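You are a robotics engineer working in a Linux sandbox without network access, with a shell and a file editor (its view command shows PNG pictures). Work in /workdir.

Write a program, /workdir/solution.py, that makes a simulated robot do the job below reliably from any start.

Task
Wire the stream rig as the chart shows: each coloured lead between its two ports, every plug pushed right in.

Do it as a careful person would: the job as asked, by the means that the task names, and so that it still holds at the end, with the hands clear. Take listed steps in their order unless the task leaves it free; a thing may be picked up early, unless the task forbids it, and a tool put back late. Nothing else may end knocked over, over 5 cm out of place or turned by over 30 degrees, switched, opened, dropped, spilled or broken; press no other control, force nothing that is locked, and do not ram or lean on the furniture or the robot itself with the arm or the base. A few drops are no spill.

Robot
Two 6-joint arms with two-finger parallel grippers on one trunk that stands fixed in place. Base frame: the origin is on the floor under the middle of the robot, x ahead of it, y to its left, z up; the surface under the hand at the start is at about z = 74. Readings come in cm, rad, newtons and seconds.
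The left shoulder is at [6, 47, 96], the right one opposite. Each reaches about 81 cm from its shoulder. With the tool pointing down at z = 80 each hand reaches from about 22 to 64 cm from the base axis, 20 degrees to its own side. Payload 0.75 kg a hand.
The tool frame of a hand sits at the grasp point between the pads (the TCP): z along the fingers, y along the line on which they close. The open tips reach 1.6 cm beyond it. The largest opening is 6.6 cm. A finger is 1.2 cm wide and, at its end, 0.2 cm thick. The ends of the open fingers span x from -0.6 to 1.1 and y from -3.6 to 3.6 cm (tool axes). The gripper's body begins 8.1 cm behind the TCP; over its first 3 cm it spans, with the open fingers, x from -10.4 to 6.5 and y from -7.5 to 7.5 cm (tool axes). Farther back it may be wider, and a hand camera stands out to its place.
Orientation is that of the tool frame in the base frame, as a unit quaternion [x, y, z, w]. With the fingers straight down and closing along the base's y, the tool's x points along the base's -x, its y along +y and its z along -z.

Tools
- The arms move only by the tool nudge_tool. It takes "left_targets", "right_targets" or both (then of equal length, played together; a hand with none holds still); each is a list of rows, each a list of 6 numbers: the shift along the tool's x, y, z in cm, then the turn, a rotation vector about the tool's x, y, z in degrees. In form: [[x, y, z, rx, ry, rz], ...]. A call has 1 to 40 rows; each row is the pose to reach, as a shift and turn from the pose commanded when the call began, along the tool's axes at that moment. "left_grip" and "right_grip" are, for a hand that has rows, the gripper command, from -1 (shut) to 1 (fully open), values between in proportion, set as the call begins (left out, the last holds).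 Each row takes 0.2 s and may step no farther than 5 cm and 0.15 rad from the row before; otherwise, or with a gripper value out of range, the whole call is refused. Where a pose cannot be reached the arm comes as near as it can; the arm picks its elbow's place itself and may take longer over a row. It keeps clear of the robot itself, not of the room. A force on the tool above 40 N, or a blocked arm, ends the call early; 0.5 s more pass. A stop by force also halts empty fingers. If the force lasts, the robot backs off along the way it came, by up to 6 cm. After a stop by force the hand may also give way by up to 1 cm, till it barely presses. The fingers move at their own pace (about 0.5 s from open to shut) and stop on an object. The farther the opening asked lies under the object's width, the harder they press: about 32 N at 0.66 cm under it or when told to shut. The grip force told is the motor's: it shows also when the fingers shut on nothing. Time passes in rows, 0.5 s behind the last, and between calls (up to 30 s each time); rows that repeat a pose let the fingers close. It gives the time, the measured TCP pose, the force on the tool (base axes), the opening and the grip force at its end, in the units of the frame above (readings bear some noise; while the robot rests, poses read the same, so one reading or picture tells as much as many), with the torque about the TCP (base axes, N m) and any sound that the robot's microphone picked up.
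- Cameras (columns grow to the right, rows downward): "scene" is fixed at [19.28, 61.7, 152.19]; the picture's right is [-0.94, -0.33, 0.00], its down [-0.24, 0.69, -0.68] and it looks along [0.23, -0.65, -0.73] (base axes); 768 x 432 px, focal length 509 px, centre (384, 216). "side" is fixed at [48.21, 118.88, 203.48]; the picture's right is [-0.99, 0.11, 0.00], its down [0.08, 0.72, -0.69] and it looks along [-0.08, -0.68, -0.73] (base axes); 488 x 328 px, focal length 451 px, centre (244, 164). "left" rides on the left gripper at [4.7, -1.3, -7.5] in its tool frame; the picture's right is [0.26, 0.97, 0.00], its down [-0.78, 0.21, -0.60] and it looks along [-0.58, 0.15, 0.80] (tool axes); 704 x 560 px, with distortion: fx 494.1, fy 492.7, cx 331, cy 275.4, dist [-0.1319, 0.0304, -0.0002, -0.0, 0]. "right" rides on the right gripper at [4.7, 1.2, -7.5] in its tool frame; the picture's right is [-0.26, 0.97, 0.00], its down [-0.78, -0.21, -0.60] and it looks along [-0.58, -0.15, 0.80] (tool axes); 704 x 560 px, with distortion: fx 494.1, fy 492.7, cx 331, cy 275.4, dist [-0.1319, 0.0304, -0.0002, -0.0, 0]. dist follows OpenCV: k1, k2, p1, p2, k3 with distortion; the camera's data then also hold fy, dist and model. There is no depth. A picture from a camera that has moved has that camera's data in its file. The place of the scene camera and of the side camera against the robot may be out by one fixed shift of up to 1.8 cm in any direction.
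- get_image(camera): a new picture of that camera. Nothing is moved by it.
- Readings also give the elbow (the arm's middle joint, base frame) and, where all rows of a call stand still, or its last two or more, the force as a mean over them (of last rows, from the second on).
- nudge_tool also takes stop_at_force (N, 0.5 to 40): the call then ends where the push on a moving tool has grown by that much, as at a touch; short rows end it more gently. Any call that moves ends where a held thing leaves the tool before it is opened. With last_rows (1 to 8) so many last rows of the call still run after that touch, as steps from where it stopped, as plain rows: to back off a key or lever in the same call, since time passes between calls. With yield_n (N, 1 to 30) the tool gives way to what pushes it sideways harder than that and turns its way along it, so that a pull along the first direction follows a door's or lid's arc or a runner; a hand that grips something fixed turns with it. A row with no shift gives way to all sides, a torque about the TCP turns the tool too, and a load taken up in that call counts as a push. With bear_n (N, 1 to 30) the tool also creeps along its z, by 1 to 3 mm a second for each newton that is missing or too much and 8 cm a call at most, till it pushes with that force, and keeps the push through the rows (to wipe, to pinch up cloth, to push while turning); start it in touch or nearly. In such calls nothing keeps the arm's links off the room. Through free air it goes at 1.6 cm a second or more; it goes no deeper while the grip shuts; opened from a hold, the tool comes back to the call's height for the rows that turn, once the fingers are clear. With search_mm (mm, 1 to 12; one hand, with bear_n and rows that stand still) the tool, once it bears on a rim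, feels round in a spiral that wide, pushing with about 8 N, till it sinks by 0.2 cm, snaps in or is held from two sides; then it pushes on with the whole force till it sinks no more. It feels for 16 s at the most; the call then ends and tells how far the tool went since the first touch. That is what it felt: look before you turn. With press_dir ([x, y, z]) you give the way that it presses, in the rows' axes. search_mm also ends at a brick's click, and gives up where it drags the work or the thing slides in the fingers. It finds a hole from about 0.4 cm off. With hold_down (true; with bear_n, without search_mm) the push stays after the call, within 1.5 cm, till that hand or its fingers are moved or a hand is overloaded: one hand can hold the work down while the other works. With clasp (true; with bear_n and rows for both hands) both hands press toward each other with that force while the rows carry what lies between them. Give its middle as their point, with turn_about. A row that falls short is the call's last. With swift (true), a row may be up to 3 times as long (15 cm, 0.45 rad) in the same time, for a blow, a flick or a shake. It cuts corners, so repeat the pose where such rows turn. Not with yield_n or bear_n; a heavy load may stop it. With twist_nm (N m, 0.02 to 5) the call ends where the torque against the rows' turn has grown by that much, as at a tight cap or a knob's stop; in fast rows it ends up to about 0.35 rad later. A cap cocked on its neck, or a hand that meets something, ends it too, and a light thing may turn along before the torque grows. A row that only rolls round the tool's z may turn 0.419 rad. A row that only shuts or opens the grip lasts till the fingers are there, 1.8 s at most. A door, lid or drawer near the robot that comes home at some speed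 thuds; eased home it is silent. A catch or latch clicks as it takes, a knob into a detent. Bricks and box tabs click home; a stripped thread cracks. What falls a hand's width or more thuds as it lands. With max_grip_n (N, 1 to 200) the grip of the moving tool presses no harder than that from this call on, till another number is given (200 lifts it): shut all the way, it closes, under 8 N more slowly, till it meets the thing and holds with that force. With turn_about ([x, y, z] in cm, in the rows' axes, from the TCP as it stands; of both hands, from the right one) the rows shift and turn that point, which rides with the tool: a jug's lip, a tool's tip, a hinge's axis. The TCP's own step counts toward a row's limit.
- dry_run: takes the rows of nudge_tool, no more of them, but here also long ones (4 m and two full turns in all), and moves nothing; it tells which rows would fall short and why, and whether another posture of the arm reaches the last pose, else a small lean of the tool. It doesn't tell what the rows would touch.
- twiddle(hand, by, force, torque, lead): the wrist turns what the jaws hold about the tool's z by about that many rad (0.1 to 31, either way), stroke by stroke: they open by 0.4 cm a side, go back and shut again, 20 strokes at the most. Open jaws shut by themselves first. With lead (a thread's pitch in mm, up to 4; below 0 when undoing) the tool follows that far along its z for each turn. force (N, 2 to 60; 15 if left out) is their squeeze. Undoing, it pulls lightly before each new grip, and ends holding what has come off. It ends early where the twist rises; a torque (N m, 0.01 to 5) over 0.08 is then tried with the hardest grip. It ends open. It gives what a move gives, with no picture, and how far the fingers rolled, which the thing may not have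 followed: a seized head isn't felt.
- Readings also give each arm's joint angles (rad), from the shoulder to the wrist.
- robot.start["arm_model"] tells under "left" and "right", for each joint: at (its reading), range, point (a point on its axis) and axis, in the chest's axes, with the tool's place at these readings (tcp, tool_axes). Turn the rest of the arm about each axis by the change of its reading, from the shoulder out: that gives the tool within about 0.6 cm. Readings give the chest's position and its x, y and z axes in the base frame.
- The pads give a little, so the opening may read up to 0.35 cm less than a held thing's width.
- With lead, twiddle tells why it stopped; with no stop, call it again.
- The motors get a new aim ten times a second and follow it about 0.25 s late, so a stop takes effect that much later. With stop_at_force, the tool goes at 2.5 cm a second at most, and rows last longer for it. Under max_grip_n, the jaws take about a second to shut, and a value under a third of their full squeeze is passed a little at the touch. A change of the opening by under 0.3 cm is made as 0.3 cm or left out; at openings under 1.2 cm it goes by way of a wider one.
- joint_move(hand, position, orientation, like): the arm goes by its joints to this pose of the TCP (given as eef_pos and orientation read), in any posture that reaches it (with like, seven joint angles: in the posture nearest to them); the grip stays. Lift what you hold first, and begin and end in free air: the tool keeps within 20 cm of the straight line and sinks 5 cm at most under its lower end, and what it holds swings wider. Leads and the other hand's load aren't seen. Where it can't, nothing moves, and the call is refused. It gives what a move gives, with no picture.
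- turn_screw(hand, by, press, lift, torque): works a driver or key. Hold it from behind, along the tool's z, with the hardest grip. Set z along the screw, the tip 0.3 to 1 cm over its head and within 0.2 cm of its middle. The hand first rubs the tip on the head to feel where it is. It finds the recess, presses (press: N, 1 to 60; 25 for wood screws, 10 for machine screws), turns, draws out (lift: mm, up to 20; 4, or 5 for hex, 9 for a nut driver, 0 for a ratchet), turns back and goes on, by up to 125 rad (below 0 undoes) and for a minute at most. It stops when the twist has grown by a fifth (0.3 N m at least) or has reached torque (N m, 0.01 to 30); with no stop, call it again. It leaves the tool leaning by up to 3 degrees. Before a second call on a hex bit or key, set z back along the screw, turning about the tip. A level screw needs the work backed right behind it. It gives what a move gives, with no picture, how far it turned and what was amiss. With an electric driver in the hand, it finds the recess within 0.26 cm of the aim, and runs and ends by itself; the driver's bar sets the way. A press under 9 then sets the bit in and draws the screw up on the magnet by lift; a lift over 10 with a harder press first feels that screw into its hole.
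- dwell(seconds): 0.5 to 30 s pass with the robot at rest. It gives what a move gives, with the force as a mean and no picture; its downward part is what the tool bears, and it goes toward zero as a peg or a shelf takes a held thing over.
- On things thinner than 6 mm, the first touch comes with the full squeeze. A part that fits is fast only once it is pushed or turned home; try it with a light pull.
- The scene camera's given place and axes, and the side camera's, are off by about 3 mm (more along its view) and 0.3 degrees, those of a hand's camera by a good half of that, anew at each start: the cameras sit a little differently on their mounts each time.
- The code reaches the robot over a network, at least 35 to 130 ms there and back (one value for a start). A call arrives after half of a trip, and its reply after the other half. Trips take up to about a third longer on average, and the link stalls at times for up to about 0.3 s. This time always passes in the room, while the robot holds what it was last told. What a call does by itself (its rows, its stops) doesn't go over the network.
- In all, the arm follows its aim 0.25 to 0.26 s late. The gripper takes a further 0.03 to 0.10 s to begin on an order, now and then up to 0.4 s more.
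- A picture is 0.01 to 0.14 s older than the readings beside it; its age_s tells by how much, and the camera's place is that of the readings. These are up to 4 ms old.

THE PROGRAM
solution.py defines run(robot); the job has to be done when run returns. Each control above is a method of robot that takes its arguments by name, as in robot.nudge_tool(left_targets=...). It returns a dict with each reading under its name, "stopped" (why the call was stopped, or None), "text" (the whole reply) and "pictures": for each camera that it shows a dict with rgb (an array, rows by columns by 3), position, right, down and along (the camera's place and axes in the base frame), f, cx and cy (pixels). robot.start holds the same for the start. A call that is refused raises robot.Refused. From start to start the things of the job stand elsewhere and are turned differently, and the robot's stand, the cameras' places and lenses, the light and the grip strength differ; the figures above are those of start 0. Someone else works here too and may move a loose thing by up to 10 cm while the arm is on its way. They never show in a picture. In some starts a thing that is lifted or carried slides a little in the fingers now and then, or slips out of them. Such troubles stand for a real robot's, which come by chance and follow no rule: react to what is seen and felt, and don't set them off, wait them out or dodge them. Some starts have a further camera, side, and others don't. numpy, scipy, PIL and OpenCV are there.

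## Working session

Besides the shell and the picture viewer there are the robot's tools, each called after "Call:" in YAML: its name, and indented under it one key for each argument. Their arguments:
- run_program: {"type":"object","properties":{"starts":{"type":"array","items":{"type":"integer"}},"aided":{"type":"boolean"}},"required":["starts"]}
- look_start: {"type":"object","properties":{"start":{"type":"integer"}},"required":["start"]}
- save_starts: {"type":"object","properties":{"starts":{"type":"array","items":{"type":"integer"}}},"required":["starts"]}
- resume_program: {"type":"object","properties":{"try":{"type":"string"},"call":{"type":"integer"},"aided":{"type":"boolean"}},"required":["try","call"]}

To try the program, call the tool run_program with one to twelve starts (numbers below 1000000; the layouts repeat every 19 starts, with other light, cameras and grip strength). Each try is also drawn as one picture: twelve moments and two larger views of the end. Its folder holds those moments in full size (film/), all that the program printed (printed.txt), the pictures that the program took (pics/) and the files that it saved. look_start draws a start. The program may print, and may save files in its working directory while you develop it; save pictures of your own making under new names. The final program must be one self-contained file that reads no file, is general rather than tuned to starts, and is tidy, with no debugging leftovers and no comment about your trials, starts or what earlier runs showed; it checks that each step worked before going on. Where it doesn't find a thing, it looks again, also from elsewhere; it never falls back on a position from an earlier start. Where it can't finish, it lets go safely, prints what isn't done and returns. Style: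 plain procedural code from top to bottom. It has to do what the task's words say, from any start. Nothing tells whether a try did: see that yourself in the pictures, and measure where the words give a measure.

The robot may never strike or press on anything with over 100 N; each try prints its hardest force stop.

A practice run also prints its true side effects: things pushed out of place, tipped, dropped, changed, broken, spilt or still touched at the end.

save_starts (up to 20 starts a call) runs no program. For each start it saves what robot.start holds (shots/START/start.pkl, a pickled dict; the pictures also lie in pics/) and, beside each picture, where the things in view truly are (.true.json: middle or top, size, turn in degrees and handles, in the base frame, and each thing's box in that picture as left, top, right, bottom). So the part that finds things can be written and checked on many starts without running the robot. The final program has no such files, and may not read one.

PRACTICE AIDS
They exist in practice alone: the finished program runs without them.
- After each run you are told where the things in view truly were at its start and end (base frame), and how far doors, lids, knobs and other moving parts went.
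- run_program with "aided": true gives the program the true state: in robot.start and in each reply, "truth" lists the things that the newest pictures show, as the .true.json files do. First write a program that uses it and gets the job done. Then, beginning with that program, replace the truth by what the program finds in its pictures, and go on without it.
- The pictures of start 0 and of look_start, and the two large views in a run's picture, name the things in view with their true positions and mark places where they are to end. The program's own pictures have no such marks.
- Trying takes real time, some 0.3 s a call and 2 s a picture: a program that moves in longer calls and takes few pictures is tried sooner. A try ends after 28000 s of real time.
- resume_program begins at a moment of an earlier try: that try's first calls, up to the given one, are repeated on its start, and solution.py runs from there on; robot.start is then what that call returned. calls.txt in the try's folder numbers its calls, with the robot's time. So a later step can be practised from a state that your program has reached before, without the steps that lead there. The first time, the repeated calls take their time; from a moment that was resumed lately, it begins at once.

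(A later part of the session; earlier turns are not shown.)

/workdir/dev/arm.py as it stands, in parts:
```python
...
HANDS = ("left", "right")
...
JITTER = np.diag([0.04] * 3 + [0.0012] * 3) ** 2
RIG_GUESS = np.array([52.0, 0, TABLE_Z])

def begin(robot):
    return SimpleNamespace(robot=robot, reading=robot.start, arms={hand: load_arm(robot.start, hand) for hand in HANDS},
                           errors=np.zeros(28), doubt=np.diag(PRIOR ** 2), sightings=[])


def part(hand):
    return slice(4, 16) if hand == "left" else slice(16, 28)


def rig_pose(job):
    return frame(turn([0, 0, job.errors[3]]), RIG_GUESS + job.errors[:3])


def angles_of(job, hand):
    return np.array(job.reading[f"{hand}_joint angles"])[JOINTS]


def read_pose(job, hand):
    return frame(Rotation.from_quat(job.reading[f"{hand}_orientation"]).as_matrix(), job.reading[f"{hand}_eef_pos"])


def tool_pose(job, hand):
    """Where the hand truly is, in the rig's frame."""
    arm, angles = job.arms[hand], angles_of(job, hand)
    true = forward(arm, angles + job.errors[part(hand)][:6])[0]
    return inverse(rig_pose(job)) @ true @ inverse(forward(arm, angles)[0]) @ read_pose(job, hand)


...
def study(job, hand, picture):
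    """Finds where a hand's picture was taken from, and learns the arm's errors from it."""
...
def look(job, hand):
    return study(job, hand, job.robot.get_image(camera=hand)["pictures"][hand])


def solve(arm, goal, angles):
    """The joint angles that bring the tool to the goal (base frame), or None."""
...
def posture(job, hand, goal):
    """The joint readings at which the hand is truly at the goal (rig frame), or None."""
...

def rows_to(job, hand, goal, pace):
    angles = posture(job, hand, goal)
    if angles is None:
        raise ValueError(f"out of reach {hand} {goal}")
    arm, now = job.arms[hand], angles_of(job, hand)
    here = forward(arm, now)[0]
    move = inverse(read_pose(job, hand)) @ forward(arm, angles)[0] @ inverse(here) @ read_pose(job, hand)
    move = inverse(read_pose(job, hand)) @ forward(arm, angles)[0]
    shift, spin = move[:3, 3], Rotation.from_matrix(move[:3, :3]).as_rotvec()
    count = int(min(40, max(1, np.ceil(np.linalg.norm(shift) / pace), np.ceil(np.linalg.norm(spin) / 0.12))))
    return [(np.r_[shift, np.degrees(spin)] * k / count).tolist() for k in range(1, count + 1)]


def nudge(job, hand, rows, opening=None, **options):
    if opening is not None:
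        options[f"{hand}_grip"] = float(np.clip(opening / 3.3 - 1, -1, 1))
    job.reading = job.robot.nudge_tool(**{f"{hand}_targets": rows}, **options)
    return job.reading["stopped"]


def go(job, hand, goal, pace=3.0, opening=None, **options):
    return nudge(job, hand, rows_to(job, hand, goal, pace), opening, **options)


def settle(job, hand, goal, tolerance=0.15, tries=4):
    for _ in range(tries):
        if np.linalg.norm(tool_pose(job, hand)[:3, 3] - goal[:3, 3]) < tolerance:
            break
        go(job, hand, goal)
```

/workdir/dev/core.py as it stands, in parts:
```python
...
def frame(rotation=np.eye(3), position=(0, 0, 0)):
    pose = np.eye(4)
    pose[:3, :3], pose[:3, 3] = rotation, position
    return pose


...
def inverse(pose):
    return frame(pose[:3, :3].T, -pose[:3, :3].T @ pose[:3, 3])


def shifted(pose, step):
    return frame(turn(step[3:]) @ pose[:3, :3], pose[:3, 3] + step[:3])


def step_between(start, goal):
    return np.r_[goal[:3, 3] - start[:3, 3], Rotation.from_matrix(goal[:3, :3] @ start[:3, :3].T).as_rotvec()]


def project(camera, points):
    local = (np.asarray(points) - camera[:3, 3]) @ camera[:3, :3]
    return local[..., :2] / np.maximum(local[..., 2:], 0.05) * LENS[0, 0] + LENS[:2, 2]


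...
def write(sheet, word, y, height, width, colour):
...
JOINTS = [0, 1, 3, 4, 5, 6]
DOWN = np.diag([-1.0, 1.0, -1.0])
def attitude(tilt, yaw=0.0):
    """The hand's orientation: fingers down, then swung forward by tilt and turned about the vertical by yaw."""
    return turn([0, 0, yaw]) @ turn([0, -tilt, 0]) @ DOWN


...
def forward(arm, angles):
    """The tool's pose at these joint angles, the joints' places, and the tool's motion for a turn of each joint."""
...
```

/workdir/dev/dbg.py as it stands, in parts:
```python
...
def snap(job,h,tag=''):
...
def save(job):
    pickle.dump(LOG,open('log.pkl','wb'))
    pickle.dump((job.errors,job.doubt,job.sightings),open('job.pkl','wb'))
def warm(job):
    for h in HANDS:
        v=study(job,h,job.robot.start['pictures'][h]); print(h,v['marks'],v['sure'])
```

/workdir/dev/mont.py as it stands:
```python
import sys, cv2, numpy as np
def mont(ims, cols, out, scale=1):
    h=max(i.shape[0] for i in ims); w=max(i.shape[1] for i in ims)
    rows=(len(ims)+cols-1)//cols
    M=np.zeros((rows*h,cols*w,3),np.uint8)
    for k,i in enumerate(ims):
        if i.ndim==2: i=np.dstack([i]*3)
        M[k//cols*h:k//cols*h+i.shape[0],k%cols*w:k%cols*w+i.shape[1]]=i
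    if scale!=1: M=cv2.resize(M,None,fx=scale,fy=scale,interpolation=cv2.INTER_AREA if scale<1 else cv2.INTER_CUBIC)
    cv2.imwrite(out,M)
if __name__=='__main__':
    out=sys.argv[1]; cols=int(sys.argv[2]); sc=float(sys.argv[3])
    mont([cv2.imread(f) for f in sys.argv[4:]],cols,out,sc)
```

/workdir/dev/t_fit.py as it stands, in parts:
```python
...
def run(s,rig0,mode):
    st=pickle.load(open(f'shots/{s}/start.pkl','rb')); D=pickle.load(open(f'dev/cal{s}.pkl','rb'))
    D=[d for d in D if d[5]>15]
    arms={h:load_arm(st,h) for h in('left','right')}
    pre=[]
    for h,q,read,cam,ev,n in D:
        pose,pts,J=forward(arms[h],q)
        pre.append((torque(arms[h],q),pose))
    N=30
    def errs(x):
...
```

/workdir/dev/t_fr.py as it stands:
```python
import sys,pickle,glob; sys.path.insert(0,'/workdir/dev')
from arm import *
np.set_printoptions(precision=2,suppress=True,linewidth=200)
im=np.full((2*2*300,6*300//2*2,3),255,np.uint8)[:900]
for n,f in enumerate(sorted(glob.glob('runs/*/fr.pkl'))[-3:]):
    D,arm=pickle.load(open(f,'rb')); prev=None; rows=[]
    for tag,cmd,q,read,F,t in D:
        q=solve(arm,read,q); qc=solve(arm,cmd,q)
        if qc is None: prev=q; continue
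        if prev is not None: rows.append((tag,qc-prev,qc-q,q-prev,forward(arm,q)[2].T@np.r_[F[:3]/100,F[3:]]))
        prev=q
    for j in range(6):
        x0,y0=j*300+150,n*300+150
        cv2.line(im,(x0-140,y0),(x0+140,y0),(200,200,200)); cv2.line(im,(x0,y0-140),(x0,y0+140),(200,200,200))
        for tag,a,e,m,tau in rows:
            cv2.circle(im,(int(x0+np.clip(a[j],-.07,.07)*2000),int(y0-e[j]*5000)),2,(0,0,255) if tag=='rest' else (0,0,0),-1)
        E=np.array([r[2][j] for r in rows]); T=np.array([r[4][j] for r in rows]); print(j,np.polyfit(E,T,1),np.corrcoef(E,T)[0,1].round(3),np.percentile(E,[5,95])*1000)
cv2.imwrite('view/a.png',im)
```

Call:
run_program:
  starts: [0,4,8]
  aided: true

```text
start 0: the program ran to its end; ended at 192 s after 197 calls; force stops 0; side effects: none; picture: runs/008_start0/film.png
truly, at the start (base frame, cm): blue lead middle [37.8, 27.3, 74.3]; blue plug middle [48.5, 27.7, 74.7], turned -102.0 degrees; blue plug middle [47.5, 22.6, 74.7], turned -102.0 degrees; red lead middle [40.6, 9.5, 74.4]; red plug middle [48.3, 16.6, 74.5], turned -61.0 degrees; red plug middle [50.5, 11.9, 74.5], turned -60.0 degrees; black lead middle [33.3, 8.4, 74.6]; black plug middle [40.7, 15.9, 74.6], turned -58.0 degrees; black plug middle [42.4, 11.4, 74.7], turned -51.0 degrees; purple lead middle [34.3, 6.1, 74.5]; purple plug middle [43.9, 2.6, 74.6], turned -126.0 degrees; purple plug middle [41.9, -1.0, 74.6], turned -119.0 degrees; yellow lead middle [39.6, -10.2, 74.3]; yellow plug middle [49.6, -7.0, 74.7], turned -87.0 degrees; yellow plug middle [49.9, -12.1, 74.7], turned -87.0 degrees; orange lead middle [36.6, -17.0, 74.3]
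truly, at the end (base frame, cm): blue lead middle [37.8, 27.3, 74.3]; blue plug middle [48.5, 27.7, 74.7], turned -102.0 degrees; blue plug middle [47.5, 22.6, 74.7], turned -102.0 degrees; red lead middle [40.4, 9.9, 74.4]; red plug middle [48.3, 16.7, 74.5], turned -63.0 degrees; red plug middle [50.5, 11.9, 74.5], turned -61.0 degrees; black lead middle [32.8, 9.4, 74.6]; black plug middle [40.8, 16.1, 74.6], turned -65.0 degrees; black plug middle [42.5, 11.3, 74.7], turned -60.0 degrees; purple lead middle [34.0, 7.1, 74.5]; purple plug middle [43.6, 3.1, 74.6], turned -126.0 degrees; purple plug middle [41.7, 1.1, 74.6], turned -114.0 degrees; yellow lead middle [39.6, -10.2, 74.3]; yellow plug middle [49.6, -7.0, 74.7], turned -87.0 degrees; yellow plug middle [49.9, -12.1, 74.7], turned -87.0 degrees; orange lead middle [36.6, -17.0, 74.3]
left 89 True
right 71 True

start 4: the program ran to its end; ended at 199 s after 197 calls; force stops 0; side effects: none; picture: runs/008_start4/film.png
truly, at the start (base frame, cm): blue lead middle [39.7, 26.7, 74.5]; blue plug middle [47.6, 26.3, 74.7], turned -75.0 degrees; blue plug middle [48.9, 21.3, 74.7], turned -76.0 degrees; red lead middle [31.1, 28.1, 74.3]; red plug middle [40.9, 24.6, 74.5], turned -125.0 degrees; red plug middle [37.9, 20.3, 74.5], turned -125.0 degrees; black lead middle [35.6, 8.4, 74.3]; black plug middle [44.3, 13.8, 74.6], turned -73.0 degrees; black plug middle [45.8, 8.8, 74.6], turned -73.0 degrees; purple lead middle [34.4, 0.5, 74.4]; purple plug middle [44.8, 2.0, 74.5], turned -95.0 degrees; purple plug middle [44.1, -3.2, 74.6], turned -96.0 degrees; yellow lead middle [41.4, -2.0, 74.3]; yellow plug middle [51.6, 0.4, 74.7], turned -91.0 degrees; yellow plug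 middle [51.5, -4.8, 74.7], turned -91.0 degrees; orange lead middle [39.2, -19.0, 74.3]
truly, at the end (base frame, cm): blue lead middle [39.7, 26.7, 74.5]; blue plug middle [47.6, 26.3, 74.7], turned -75.0 degrees; blue plug middle [48.9, 21.3, 74.7], turned -76.0 degrees; red lead middle [31.1, 28.1, 74.3]; red plug middle [40.9, 24.6, 74.5], turned -125.0 degrees; red plug middle [37.9, 20.3, 74.5], turned -125.0 degrees; black lead middle [35.5, 8.7, 74.3]; black plug middle [44.3, 13.8, 74.6], turned -73.0 degrees; black plug middle [45.8, 8.8, 74.6], turned -74.0 degrees; purple lead middle [34.0, 0.8, 74.7]; purple plug middle [44.0, 2.7, 74.5], turned -100.0 degrees; purple plug middle [44.0, -3.2, 74.6], turned -96.0 degrees; yellow lead middle [41.4, -2.0, 74.3]; yellow plug middle [51.6, 0.4, 74.7], turned -91.0 degrees; yellow plug middle [51.5, -4.8, 74.7], turned -91.0 degrees; orange lead middle [39.2, -19.0, 74.3]
left 95 True
right 72 True

start 8: the program ran to its end; ended at 199 s after 197 calls; force stops 0; side effects: none; picture: runs/008_start8/film.png
truly, at the start (base frame, cm): blue lead middle [35.4, 29.9, 74.3]; blue plug middle [46.1, 29.6, 74.7], turned -106.0 degrees; blue plug middle [44.7, 24.6, 74.7], turned -106.0 degrees; red lead middle [34.2, 11.9, 74.3]; red plug middle [43.3, 16.7, 74.5], turned -75.0 degrees; red plug middle [44.6, 11.7, 74.5], turned -75.0 degrees; black lead middle [26.0, 2.8, 74.4]; black plug middle [34.9, 8.2, 74.6], turned -72.0 degrees; black plug middle [35.9, 3.5, 74.7], turned -70.0 degrees; purple lead middle [36.0, 3.6, 74.3]; purple plug middle [46.0, 6.7, 74.5], turned -87.0 degrees; purple plug middle [46.2, 1.5, 74.5], turned -87.0 degrees; yellow lead middle [33.9,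 -16.7, 74.3]; yellow plug middle [42.2, -10.3, 74.7], turned -66.0 degrees; yellow plug middle [44.3, -15.1, 74.7], turned -66.0 degrees; orange lead middle [31.6, -24.3, 74.3]
truly, at the end (base frame, cm): blue lead middle [35.4, 29.9, 74.3]; blue plug middle [46.1, 29.6, 74.7], turned -106.0 degrees; blue plug middle [44.7, 24.6, 74.7], turned -106.0 degrees; red lead middle [34.2, 11.9, 74.3]; red plug middle [43.3, 16.7, 74.5], turned -75.0 degrees; red plug middle [44.6, 11.7, 74.5], turned -75.0 degrees; black lead middle [26.2, 3.2, 74.4]; black plug middle [35.0, 8.2, 74.6], turned -75.0 degrees; black plug middle [36.0, 4.8, 74.7], turned -67.0 degrees; purple lead middle [36.0, 3.6, 74.3]; purple plug middle [46.0, 6.7, 74.5], turned -88.0 degrees; purple plug middle [46.2, 1.5, 74.5], turned -87.0 degrees; yellow lead middle [33.9, -16.7, 74.3]; yellow plug middle [42.2, -10.3, 74.7], turned -66.0 degrees; yellow plug middle [44.3, -15.1, 74.7], turned -66.0 degrees; orange lead middle [31.6, -24.3, 74.3]
left 63 True
right 60 True
```

```bash
cd /workdir; python3 dev/t_fr.py
```

```text
0 [-28.89  -0.01] -0.184 [-5.82  3.37]
1 [-72.93  -0.32] -0.743 [-28.12   7.99]
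2 [-123.61    0.45] -0.697 [-9.5  16.26]
3 [-4.86 -0.02] -0.198 [-22.53   2.79]
4 [-34.85  -0.17] -0.217 [-10.21   7.57]
5 [-0.12  0.  ] -0.015 [-4.95 14.59]
0 [-25.72   0.03] -0.135 [-4.32  2.6 ]
1 [-70.71  -0.28] -0.754 [-25.94   8.49]
2 [-124.07    0.02] -0.705 [-11.23  12.22]
3 [-4.06 -0.01] -0.17 [-21.2    1.81]
4 [-34.17  -0.25] -0.22 [-10.59   6.08]
5 [-0.09  0.01] -0.011 [-5.39 13.45]
0 [-51.8    0.01] -0.438 [-6.47  4.39]
1 [-80.99  -0.18] -0.698 [-22.67  11.75]
2 [-113.59   -0.39] -0.686 [-17.03  12.64]
3 [-3.41 -0.  ] -0.134 [-21.5    7.25]
4 [-23.08  -0.13] -0.15 [-8.56 10.28]
5 [-1.5   0.01] -0.233 [-11.94  14.48]
```

View /workdir/view/a.png

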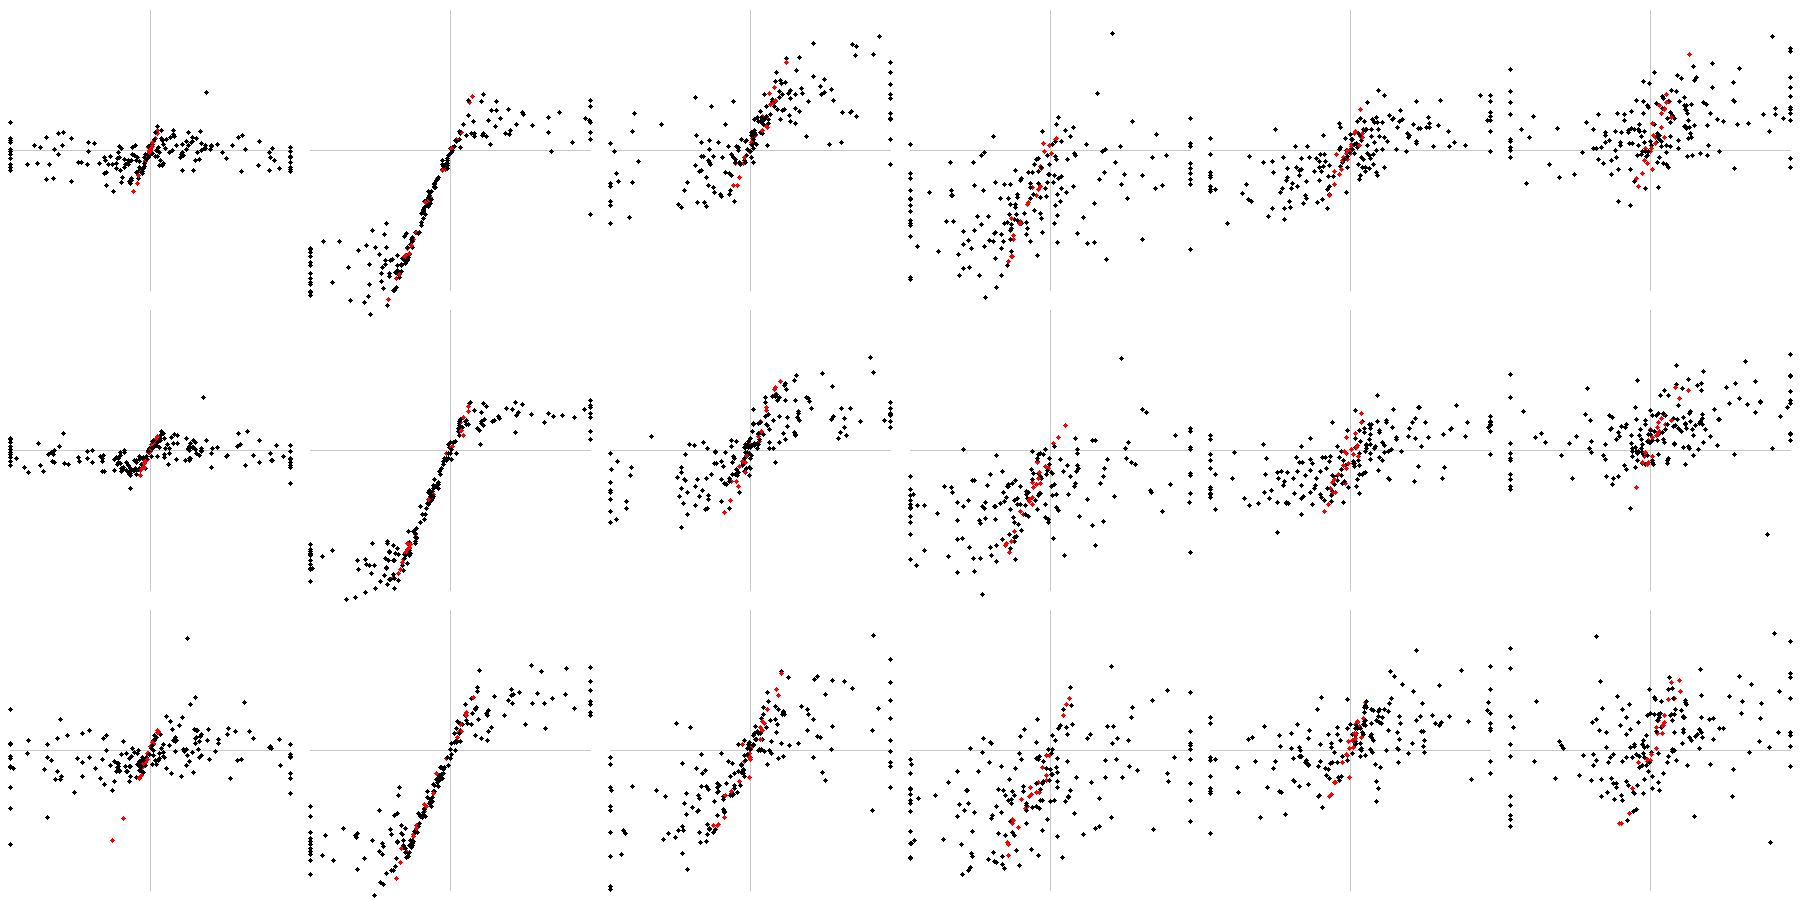

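```bash
cd /workdir; cat > dev/t_fr2.py <<'EOF'
import sys,pickle,glob; sys.path.insert(0,'/workdir/dev')
from arm import *
from scipy.optimize import least_squares
np.set_printoptions(precision=2,suppress=True,linewidth=200)
im=np.full((900,1800,3),255,np.uint8)
for n,f in enumerate(sorted(glob.glob('runs/*/fr.pkl'))[-3:]):
    D,arm=pickle.load(open(f,'rb'))
    Q=np.array([solve(arm,d[3],d[2]) for d in D]); C0=D[0][1]
    print('start F',D[0][4])
    def cmds(x):
        A=shifted(C0,x[:6])@inverse(C0); out=[]
        for d,q in zip(D,Q):
            P,_,J=forward(arm,q); out.append(q+np.linalg.solve(J,step_between(P,A@d[1])))
        return np.array(out)
    TAU=np.array([forward(arm,q)[2].T@np.r_[d[4][:3]/100,d[4][3:]] for d,q in zip(D,Q)])
    use=np.array([d[0][0] in 'sr' and d[0]!='start' for d in D])[1:]&(np.arange(1,len(D))<145)
    def res(x):
        C=cmds(x); return (np.clip(C[1:]-Q[:-1],x[6:12],x[12:18])-(C-Q)[1:])[use]
    r=least_squares(lambda x:res(x).ravel()*1000,np.r_[np.zeros(6),[-.003,-.02,-.01,-.01,-.01,-.01],[.003,.01,.01,.01,.01,.01]],loss='soft_l1',x_scale=[.1]*3+[.003]*15,max_nfev=25)
    x=r.x; print(x[:3],x[3:6]*1000,'lo',x[6:12]*1000,'hi',x[12:]*1000,'rms',res(x).std(0)*1000)
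    C=cmds(x)
    for j in range(6):
        x0,y0=j*300+150,n*300+150
        cv2.line(im,(x0-140,y0),(x0+140,y0),(200,200,200)); cv2.line(im,(x0,y0-140),(x0,y0+140),(200,200,200))
        for k in range(1,145):
            cv2.circle(im,(int(x0+np.clip(C[k,j]-Q[k-1,j],-.07,.07)*2000),int(y0-(C-Q)[k,j]*5000)),2,[(0,0,255),(0,160,0),(255,0,0),(0,0,0)][(k-1)//49],-1)
        print(j,np.polyfit((C-Q)[1:145,j],TAU[1:145,j],1),np.corrcoef((C-Q)[1:145,j],TAU[1:145,j])[0,1].round(3),end=' | ')
    print()
cv2.imwrite('view/a.png',cv2.resize(im,None,fx=.7,fy=.7,interpolation=cv2.INTER_AREA))
EOF
python3 dev/t_fr2.py
```

```text
start F [-2.1   3.3  -2.2  -0.09 -0.13 -0.01]
[0.88 0.49 0.69] [-14.51 -11.44  28.33] lo [-26.06 -37.89  -8.12 -11.86  -3.82   4.32] hi [-23.3   -7.92   6.43  -3.87   4.2    9.5 ] rms [2.36 2.58 3.61 3.47 3.41 4.44]
0 [-11.67  -0.26] -0.074 | 1 [-54.73  -0.85] -0.719 | 2 [-145.78   -0.18] -0.773 | 3 [-13.23  -0.07] -0.397 | 4 [-26.92  -0.15] -0.149 | 5 [ 0.82 -0.  ] 0.089 | 
start F [ 0.7   0.3   0.4  -0.01  0.05  0.  ]
[0.28 0.26 0.45] [-8.34 -9.54 15.58] lo [-13.54 -35.8   -5.13 -15.24  -5.22   6.55] hi [-10.84  -5.64   8.11  -8.31   2.45  12.05] rms [1.84 1.97 3.11 3.28 3.97 3.77]
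0 [5.45 0.13] 0.029 | 1 [-54.41  -0.79] -0.761 | 2 [-148.59    0.21] -0.79 | 3 [-7.97 -0.06] -0.255 | 4 [-26.36  -0.22] -0.165 | 5 [ 0.8 -0. ] 0.079 | 
start F [-0.9   0.8  -0.9  -0.11 -0.06  0.02]
[-0.51 -0.35  0.67] [-12.28  -9.86  -7.89] lo [  9.88 -33.31 -12.07 -10.16  -1.48   3.75] hi [13.67 -4.13  5.12 -5.13  5.01  9.73] rms [4.17 3.16 5.06 3.7  4.51 5.35]
0 [-57.89   0.75] -0.507 | 1 [-54.62  -0.76] -0.624 | 2 [-129.18   -0.51] -0.74 | 3 [-14.28  -0.09] -0.339 | 4 [-11.58  -0.16] -0.07 | 5 [-1.99  0.01] -0.244 | 
```

View /workdir/view/a.png

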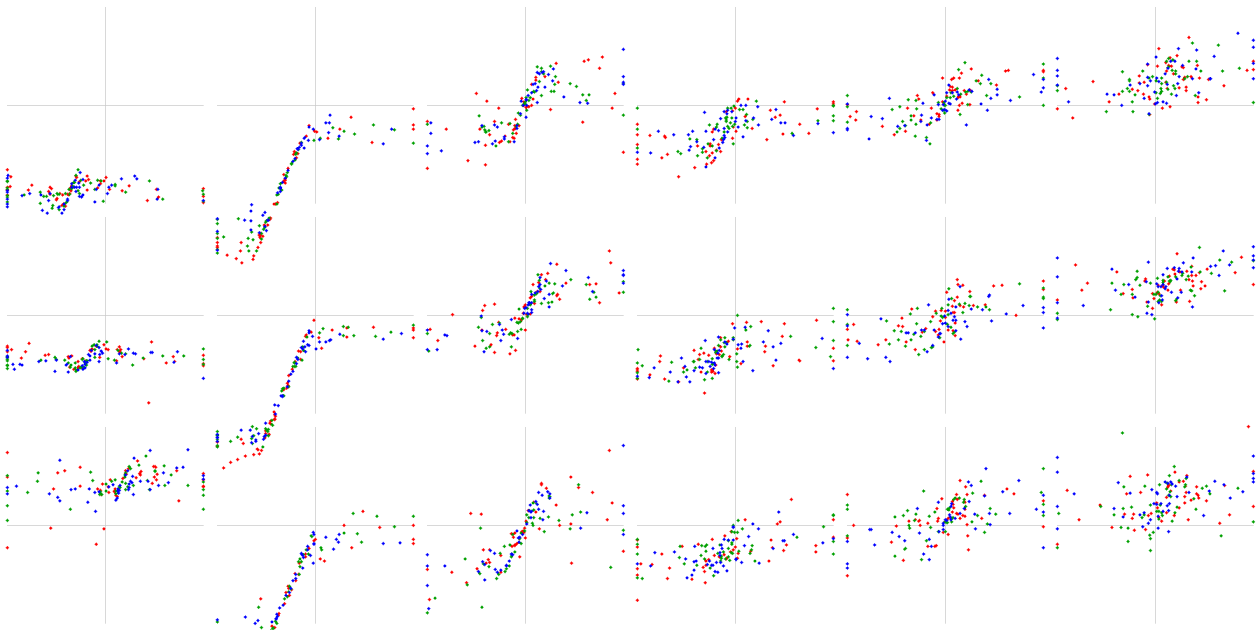

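```bash
cd /workdir; python3 - <<'EOF'
s=open('dev/arm.py').read()
a=s.index("def rows_to(")
s=s[:a]+'''def nudge(job, hand, rows, opening=None, **options):
    if opening is not None:
        options[f"{hand}_grip"] = float(np.clip(opening / 3.3 - 1, -1, 1))
    job.reading = job.robot.nudge_tool(**{f"{hand}_targets": rows}, **options)
    if job.reading["stopped"]:
        job.lag[hand] = np.zeros(6)
    return job.reading["stopped"]


def go(job, hand, goal, pace=3.0, opening=None, **options):
    """One straight move to the goal, with each joint aimed beyond it by the lag that its friction causes."""
    arm, angles, lag = job.arms[hand], posture(job, hand, goal), job.lag[hand]
    if angles is None:
        raise ValueError(f"out of reach {hand} {goal}")
    now = angles_of(job, hand)
    lead = np.where(abs(angles - now) > 0.0006, np.sign(angles - now) * PLAY, lag)
    move = inverse(forward(arm, now + lag)[0]) @ forward(arm, angles + lead)[0]
    shift, spin = move[:3, 3], Rotation.from_matrix(move[:3, :3]).as_rotvec()
    count = int(min(40, max(1, np.ceil(np.linalg.norm(shift) / pace), np.ceil(np.linalg.norm(spin) / 0.12))))
    job.lag[hand] = lead
    return nudge(job, hand, [(np.r_[shift, np.degrees(spin)] * k / count).tolist() for k in range(1, count + 1)], opening, **options)


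def settle(job, hand, goal, tolerance=0.15, tries=5):
    for n in range(tries):
        if np.linalg.norm(tool_pose(job, hand)[:3, 3] - goal[:3, 3]) < tolerance:
            break
        go(job, hand, goal)
'''
s=s.replace("errors=np.zeros(28),","lag={hand: np.zeros(6) for hand in HANDS}, errors=np.zeros(28),")
s=s.replace("RIG_GUESS =","PLAY = np.array([1.0, 12, 5, 2, 2, 1.5]) / 1000\nRIG_GUESS =")
s=s.replace('''    return np.array(job.reading[f"{hand}_joint angles"])[JOINTS]
''','''    return solve(job.arms[hand], read_pose(job, hand), np.array(job.reading[f"{hand}_joint angles"])[JOINTS])
''')
s=s.replace('''    arm, angles = job.arms[hand], angles_of(job, hand)
    true = forward(arm, angles + job.errors[part(hand)][:6])[0]
    return inverse(rig_pose(job)) @ true @ inverse(forward(arm, angles)[0]) @ read_pose(job, hand)
''','''    return inverse(rig_pose(job)) @ forward(job.arms[hand], angles_of(job, hand) + job.errors[part(hand)][:6])[0]
''')
open('dev/arm.py','w').write(s)
EOF
cat > solution.py <<'EOF'
import sys; sys.path.insert(0,'/workdir/dev')
from dbg import *
import arm
def run(robot):
    job=begin(robot); warm(job)
    go(job,'right',frame(DOWN,[-24,-35,26]))
    rng=np.random.default_rng(0); h='left'
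    for play in ([1.0, 12, 5, 2, 2, 1.5],[0,10,4,0,0,0]):
      arm.PLAY=np.array(play)/1000; E=[]
      for p,t in (([-4,5,10],35),([-4,18,10],20),([-4,33,10],10),([-14,5,10],30)):
        for k in range(3):
            G=frame(attitude(np.radians(t)),p+rng.normal(0,1.5,3)); e=[]
            for n in range(5):
                go(job,h,G); e.append(np.linalg.norm(tool_pose(job,h)[:3,3]-G[:3,3]))
            E.append(e)
      print(np.array(E).T)
EOF
```

```text
(no output)
```

Call:
run_program:
  starts: [4,8]

```text
start 4: the program ran to its end; ended at 113 s after 121 calls; force stops 0; side effects: none; picture: runs/009_start4/film.png
truly, at the start (base frame, cm): blue lead middle [39.7, 26.7, 74.5]; blue plug middle [47.6, 26.3, 74.7], turned -75.0 degrees; blue plug middle [48.9, 21.3, 74.7], turned -76.0 degrees; red lead middle [31.1, 28.1, 74.3]; red plug middle [40.9, 24.6, 74.5], turned -125.0 degrees; red plug middle [37.9, 20.3, 74.5], turned -125.0 degrees; black lead middle [35.6, 8.4, 74.3]; black plug middle [44.3, 13.8, 74.6], turned -73.0 degrees; black plug middle [45.8, 8.8, 74.6], turned -73.0 degrees; purple lead middle [34.4, 0.5, 74.4]; purple plug middle [44.8, 2.0, 74.5], turned -95.0 degrees; purple plug middle [44.1, -3.2, 74.6], turned -96.0 degrees; yellow lead middle [41.4, -2.0, 74.3]; yellow plug middle [51.6, 0.4, 74.7], turned -91.0 degrees; yellow plug middle [51.5, -4.8, 74.7], turned -91.0 degrees; orange lead middle [39.2, -19.0, 74.3]
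truly, at the end (base frame, cm): blue lead middle [39.7, 26.7, 74.5]; blue plug middle [47.6, 26.3, 74.7], turned -75.0 degrees; blue plug middle [48.9, 21.3, 74.7], turned -76.0 degrees; red lead middle [31.1, 28.1, 74.3]; red plug middle [40.9, 24.6, 74.5], turned -125.0 degrees; red plug middle [37.9, 20.3, 74.5], turned -125.0 degrees; black lead middle [35.6, 8.4, 74.3]; black plug middle [44.3, 13.8, 74.6], turned -73.0 degrees; black plug middle [45.8, 8.8, 74.6], turned -73.0 degrees; purple lead middle [34.4, 0.5, 74.4]; purple plug middle [44.8, 2.0, 74.5], turned -95.0 degrees; purple plug middle [44.1, -3.2, 74.6], turned -96.0 degrees; yellow lead middle [41.4, -2.0, 74.3]; yellow plug middle [51.6, 0.4, 74.7], turned -91.0 degrees; yellow plug middle [51.5, -4.8, 74.7], turned -91.0 degrees; orange lead middle [39.2, -19.0, 74.3]
left 95 True
right 72 True
[[0.55 0.42 0.3  0.27 0.13 0.14 0.09 0.09 0.06 0.47 0.45 0.28]
 [0.43 0.23 0.13 0.18 0.09 0.13 0.06 0.09 0.06 0.17 0.09 0.19]
 [0.09 0.17 0.12 0.14 0.09 0.11 0.09 0.13 0.06 0.14 0.09 0.07]
 [0.09 0.22 0.13 0.09 0.04 0.24 0.08 0.12 0.08 0.13 0.07 0.05]
 [0.06 0.16 0.08 0.11 0.1  0.14 0.07 0.13 0.04 0.1  0.21 0.11]]
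[[0.13 0.47 0.68 0.27 0.21 0.23 0.23 0.28 0.19 0.16 0.1  0.29]
 [0.12 0.1  0.22 0.11 0.1  0.09 0.04 0.11 0.23 0.27 0.27 0.11]
 [0.09 0.08 0.07 0.07 0.08 0.06 0.12 0.07 0.12 0.28 0.23 0.19]
 [0.1  0.12 0.21 0.21 0.1  0.05 0.06 0.05 0.03 0.26 0.13 0.1 ]
 [0.33 0.15 0.17 0.03 0.02 0.16 0.1  0.08 0.11 0.13 0.21 0.09]]

start 8: the program ran to its end; ended at 112 s after 121 calls; force stops 0; side effects: none; picture: runs/009_start8/film.png
truly, at the start (base frame, cm): blue lead middle [35.4, 29.9, 74.3]; blue plug middle [46.1, 29.6, 74.7], turned -106.0 degrees; blue plug middle [44.7, 24.6, 74.7], turned -106.0 degrees; red lead middle [34.2, 11.9, 74.3]; red plug middle [43.3, 16.7, 74.5], turned -75.0 degrees; red plug middle [44.6, 11.7, 74.5], turned -75.0 degrees; black lead middle [26.0, 2.8, 74.4]; black plug middle [34.9, 8.2, 74.6], turned -72.0 degrees; black plug middle [35.9, 3.5, 74.7], turned -70.0 degrees; purple lead middle [36.0, 3.6, 74.3]; purple plug middle [46.0, 6.7, 74.5], turned -87.0 degrees; purple plug middle [46.2, 1.5, 74.5], turned -87.0 degrees; yellow lead middle [33.9, -16.7, 74.3]; yellow plug middle [42.2, -10.3, 74.7], turned -66.0 degrees; yellow plug middle [44.3, -15.1, 74.7], turned -66.0 degrees; orange lead middle [31.6, -24.3, 74.3]
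truly, at the end (base frame, cm): blue lead middle [35.4, 29.9, 74.3]; blue plug middle [46.1, 29.6, 74.7], turned -106.0 degrees; blue plug middle [44.7, 24.6, 74.7], turned -106.0 degrees; red lead middle [34.2, 11.9, 74.3]; red plug middle [43.3, 16.7, 74.5], turned -75.0 degrees; red plug middle [44.6, 11.7, 74.5], turned -75.0 degrees; black lead middle [26.0, 2.8, 74.4]; black plug middle [34.9, 8.2, 74.6], turned -72.0 degrees; black plug middle [35.9, 3.5, 74.7], turned -70.0 degrees; purple lead middle [36.0, 3.6, 74.3]; purple plug middle [46.0, 6.7, 74.5], turned -87.0 degrees; purple plug middle [46.2, 1.5, 74.5], turned -87.0 degrees; yellow lead middle [33.9, -16.7, 74.3]; yellow plug middle [42.2, -10.3, 74.7], turned -66.0 degrees; yellow plug middle [44.3, -15.1, 74.7], turned -66.0 degrees; orange lead middle [31.6, -24.3, 74.3]
left 63 True
right 60 True
[[1.12 0.29 0.3  0.4  0.36 0.08 0.47 0.22 0.46 0.27 0.21 0.49]
 [0.22 0.16 0.12 0.18 0.07 0.13 0.22 0.08 0.13 0.18 0.07 0.16]
 [0.06 0.14 0.22 0.18 0.08 0.09 0.23 0.19 0.31 0.19 0.06 0.12]
 [0.15 0.09 0.15 0.12 0.1  0.05 0.12 0.18 0.15 0.17 0.17 0.16]
 [0.21 0.14 0.19 0.12 0.23 0.14 0.26 0.23 0.17 0.21 0.13 0.01]]
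[[0.19 0.36 0.28 0.27 0.28 0.19 0.42 0.28 0.3  0.43 0.28 0.44]
 [0.13 0.17 0.28 0.15 0.27 0.15 0.23 0.25 0.04 0.3  0.28 0.33]
 [0.11 0.19 0.43 0.07 0.26 0.1  0.13 0.26 0.05 0.28 0.07 0.12]
 [0.14 0.53 0.12 0.18 0.19 0.07 0.13 0.11 0.06 0.24 0.12 0.3 ]
 [0.15 0.1  0.17 0.18 0.14 0.11 0.04 0.13 0.13 0.14 0.21 0.37]]
```

```bash
cd /workdir; python3 - <<'EOF'
import sys,pickle; sys.path.insert(0,'dev')
from mont import *
ims=[]
for s in range(19):
    st=pickle.load(open(f'shots/{s}/start.pkl','rb'))
    im=np.ascontiguousarray(st['pictures']['scene']['rgb'][60:,200:600,::-1]); cv2.putText(im,str(s),(5,25),0,.8,(0,255,255),2); ims.append(im)
mont(ims,5,'view/a.png',0.85)
EOF
```

```text
(no output)
```

View /workdir/view/a.png

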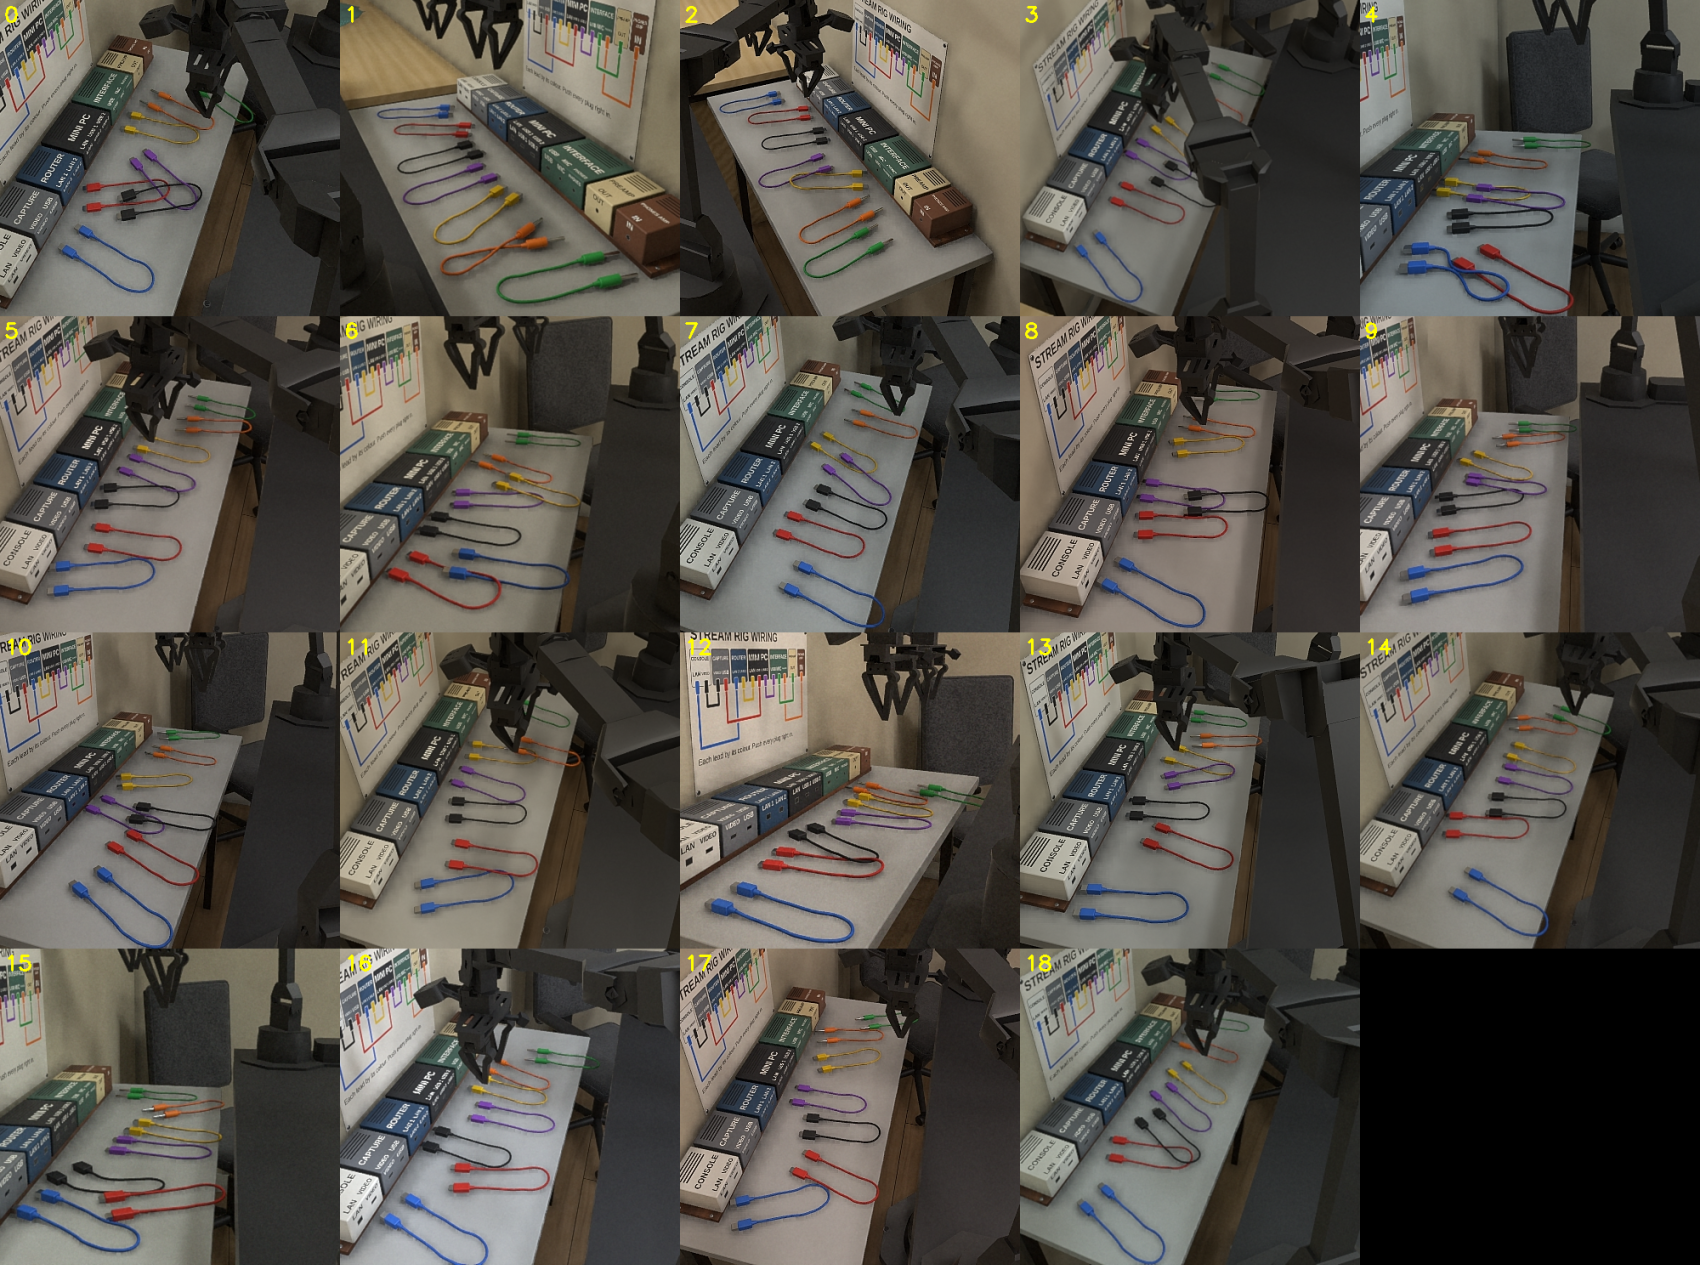

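```bash
cd /workdir; cat > dev/t_top.py <<'EOF'
import sys,pickle; sys.path.insert(0,'/workdir/dev')
from dbg import *
from mont import mont
class R: pass
r=R(); r.start=pickle.load(open(f'shots/{sys.argv[1]}/start.pkl','rb'))
job=begin(r); ims=[]
for h in HANDS:
    v=study(job,h,r.start['pictures'][h])
    X,Y=np.meshgrid(np.arange(2,-28,-.1),np.arange(50,-50,-.1),indexing='ij')
    px=np.float32(project(v['camera'],np.dstack([X,Y,X*0+.7])))
    im=cv2.remap(v['rgb']*v['free'][...,None],px[...,0],px[...,1],cv2.INTER_LINEAR)
    im=np.uint8(np.clip(im[...,::-1]*1.5,0,255)).copy()
    for y in range(-40,50,10): cv2.putText(im,str(y),(int((50-y)*10),295),0,.4,(0,255,255)); cv2.line(im,(int((50-y)*10),0),(int((50-y)*10),300),(0,255,255))
    for x in (0,-10,-20): cv2.line(im,(0,(2-x)*10),(1000,(2-x)*10),(0,255,255))
    ims.append(im)
mont(ims,1,'view/a.png',1.3)
EOF
python3 dev/t_top.py 1
```

```text
(no output)
```

View /workdir/view/a.png

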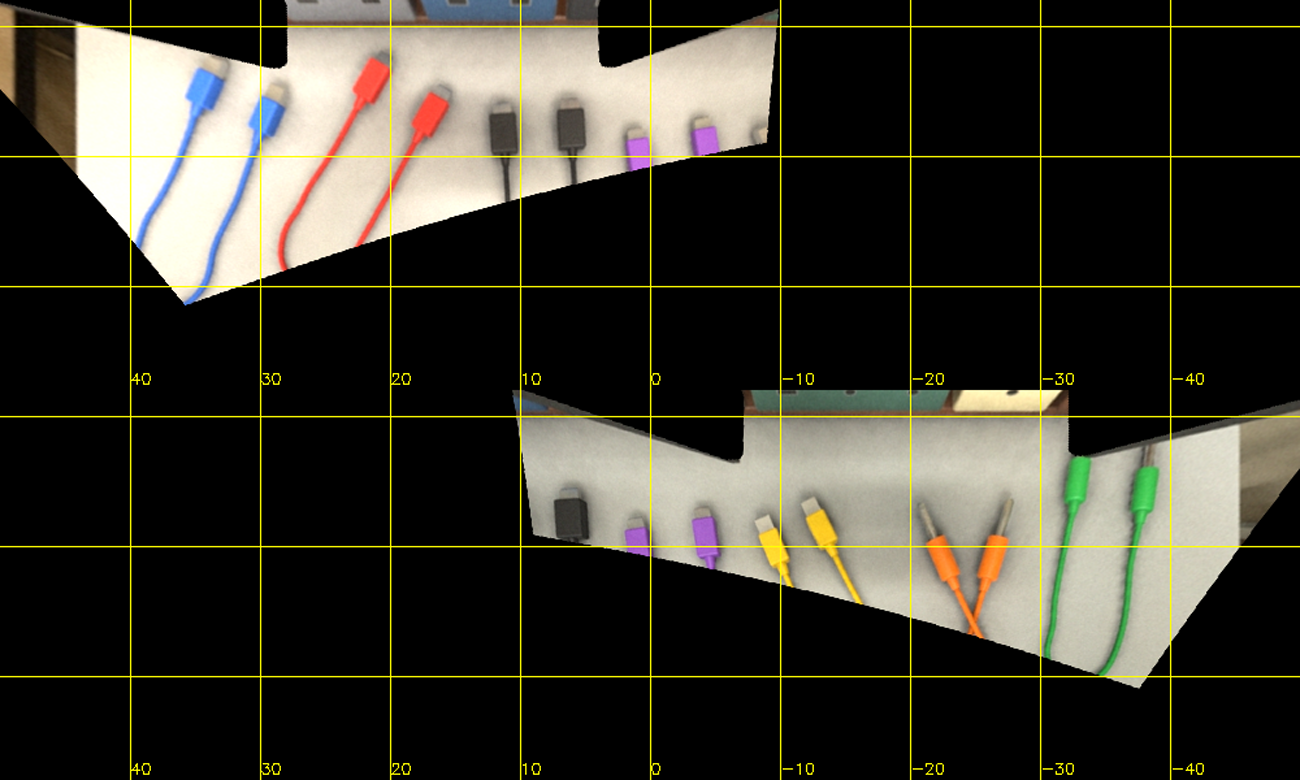

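```bash
cd /workdir; cat > solution.py <<'EOF'
import sys; sys.path.insert(0,'/workdir/dev')
from dbg import *
def run(robot):
    job=begin(robot); warm(job)
    for h,s in (('right',-1),('left',1)):
        for p,t in (([-14,5*s,14],35),([-12,18*s,12],20),([-20,28*s,20],0),([-12,30*s,14],5)):
            go(job,h,frame(attitude(np.radians(t)),p)); snap(job,h,'cal')
    for h,s,L in (('left',1,(('blue',(-5,34.3)),('red',(-7,17)),('black',(-8,11.3)))),('right',-1,(('green',(-5,-33)),('orange',(-11,-22)),('yellow',(-8.5,-13))))):
        for name,(x,y) in L:
            for tilt,yaw,d in ((-20,0,15),(10,0,14),(15,-75*s,15),(-5,-120*s,15)):
                R=attitude(np.radians(tilt),np.radians(yaw))
                cam=frame(R)@MOUNT[h]; ray=cam[:3,:3]@[0.03,-0.3,1]; ray/=np.linalg.norm(ray)
                p=np.array([x,y,.7])-ray*d-cam[:3,3]
                if yaw: p=p-ray*max(0,(9.5-p[2])/-ray[2])
                G=frame(R,p)
                if posture(job,h,G) is None: print('skip',name,tilt,yaw); continue
                T=tool_pose(job,h); go(job,h,frame(T[:3,:3],[T[0,3],T[1,3],11])); go(job,h,frame(R,[p[0],p[1],11])); go(job,h,G); snap(job,h,name)
        go(job,h,frame(R,[p[0],p[1],15])); go(job,h,frame(DOWN,[-20,35*s,20]))
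    save(job)
EOF
```

```text
(no output)
```

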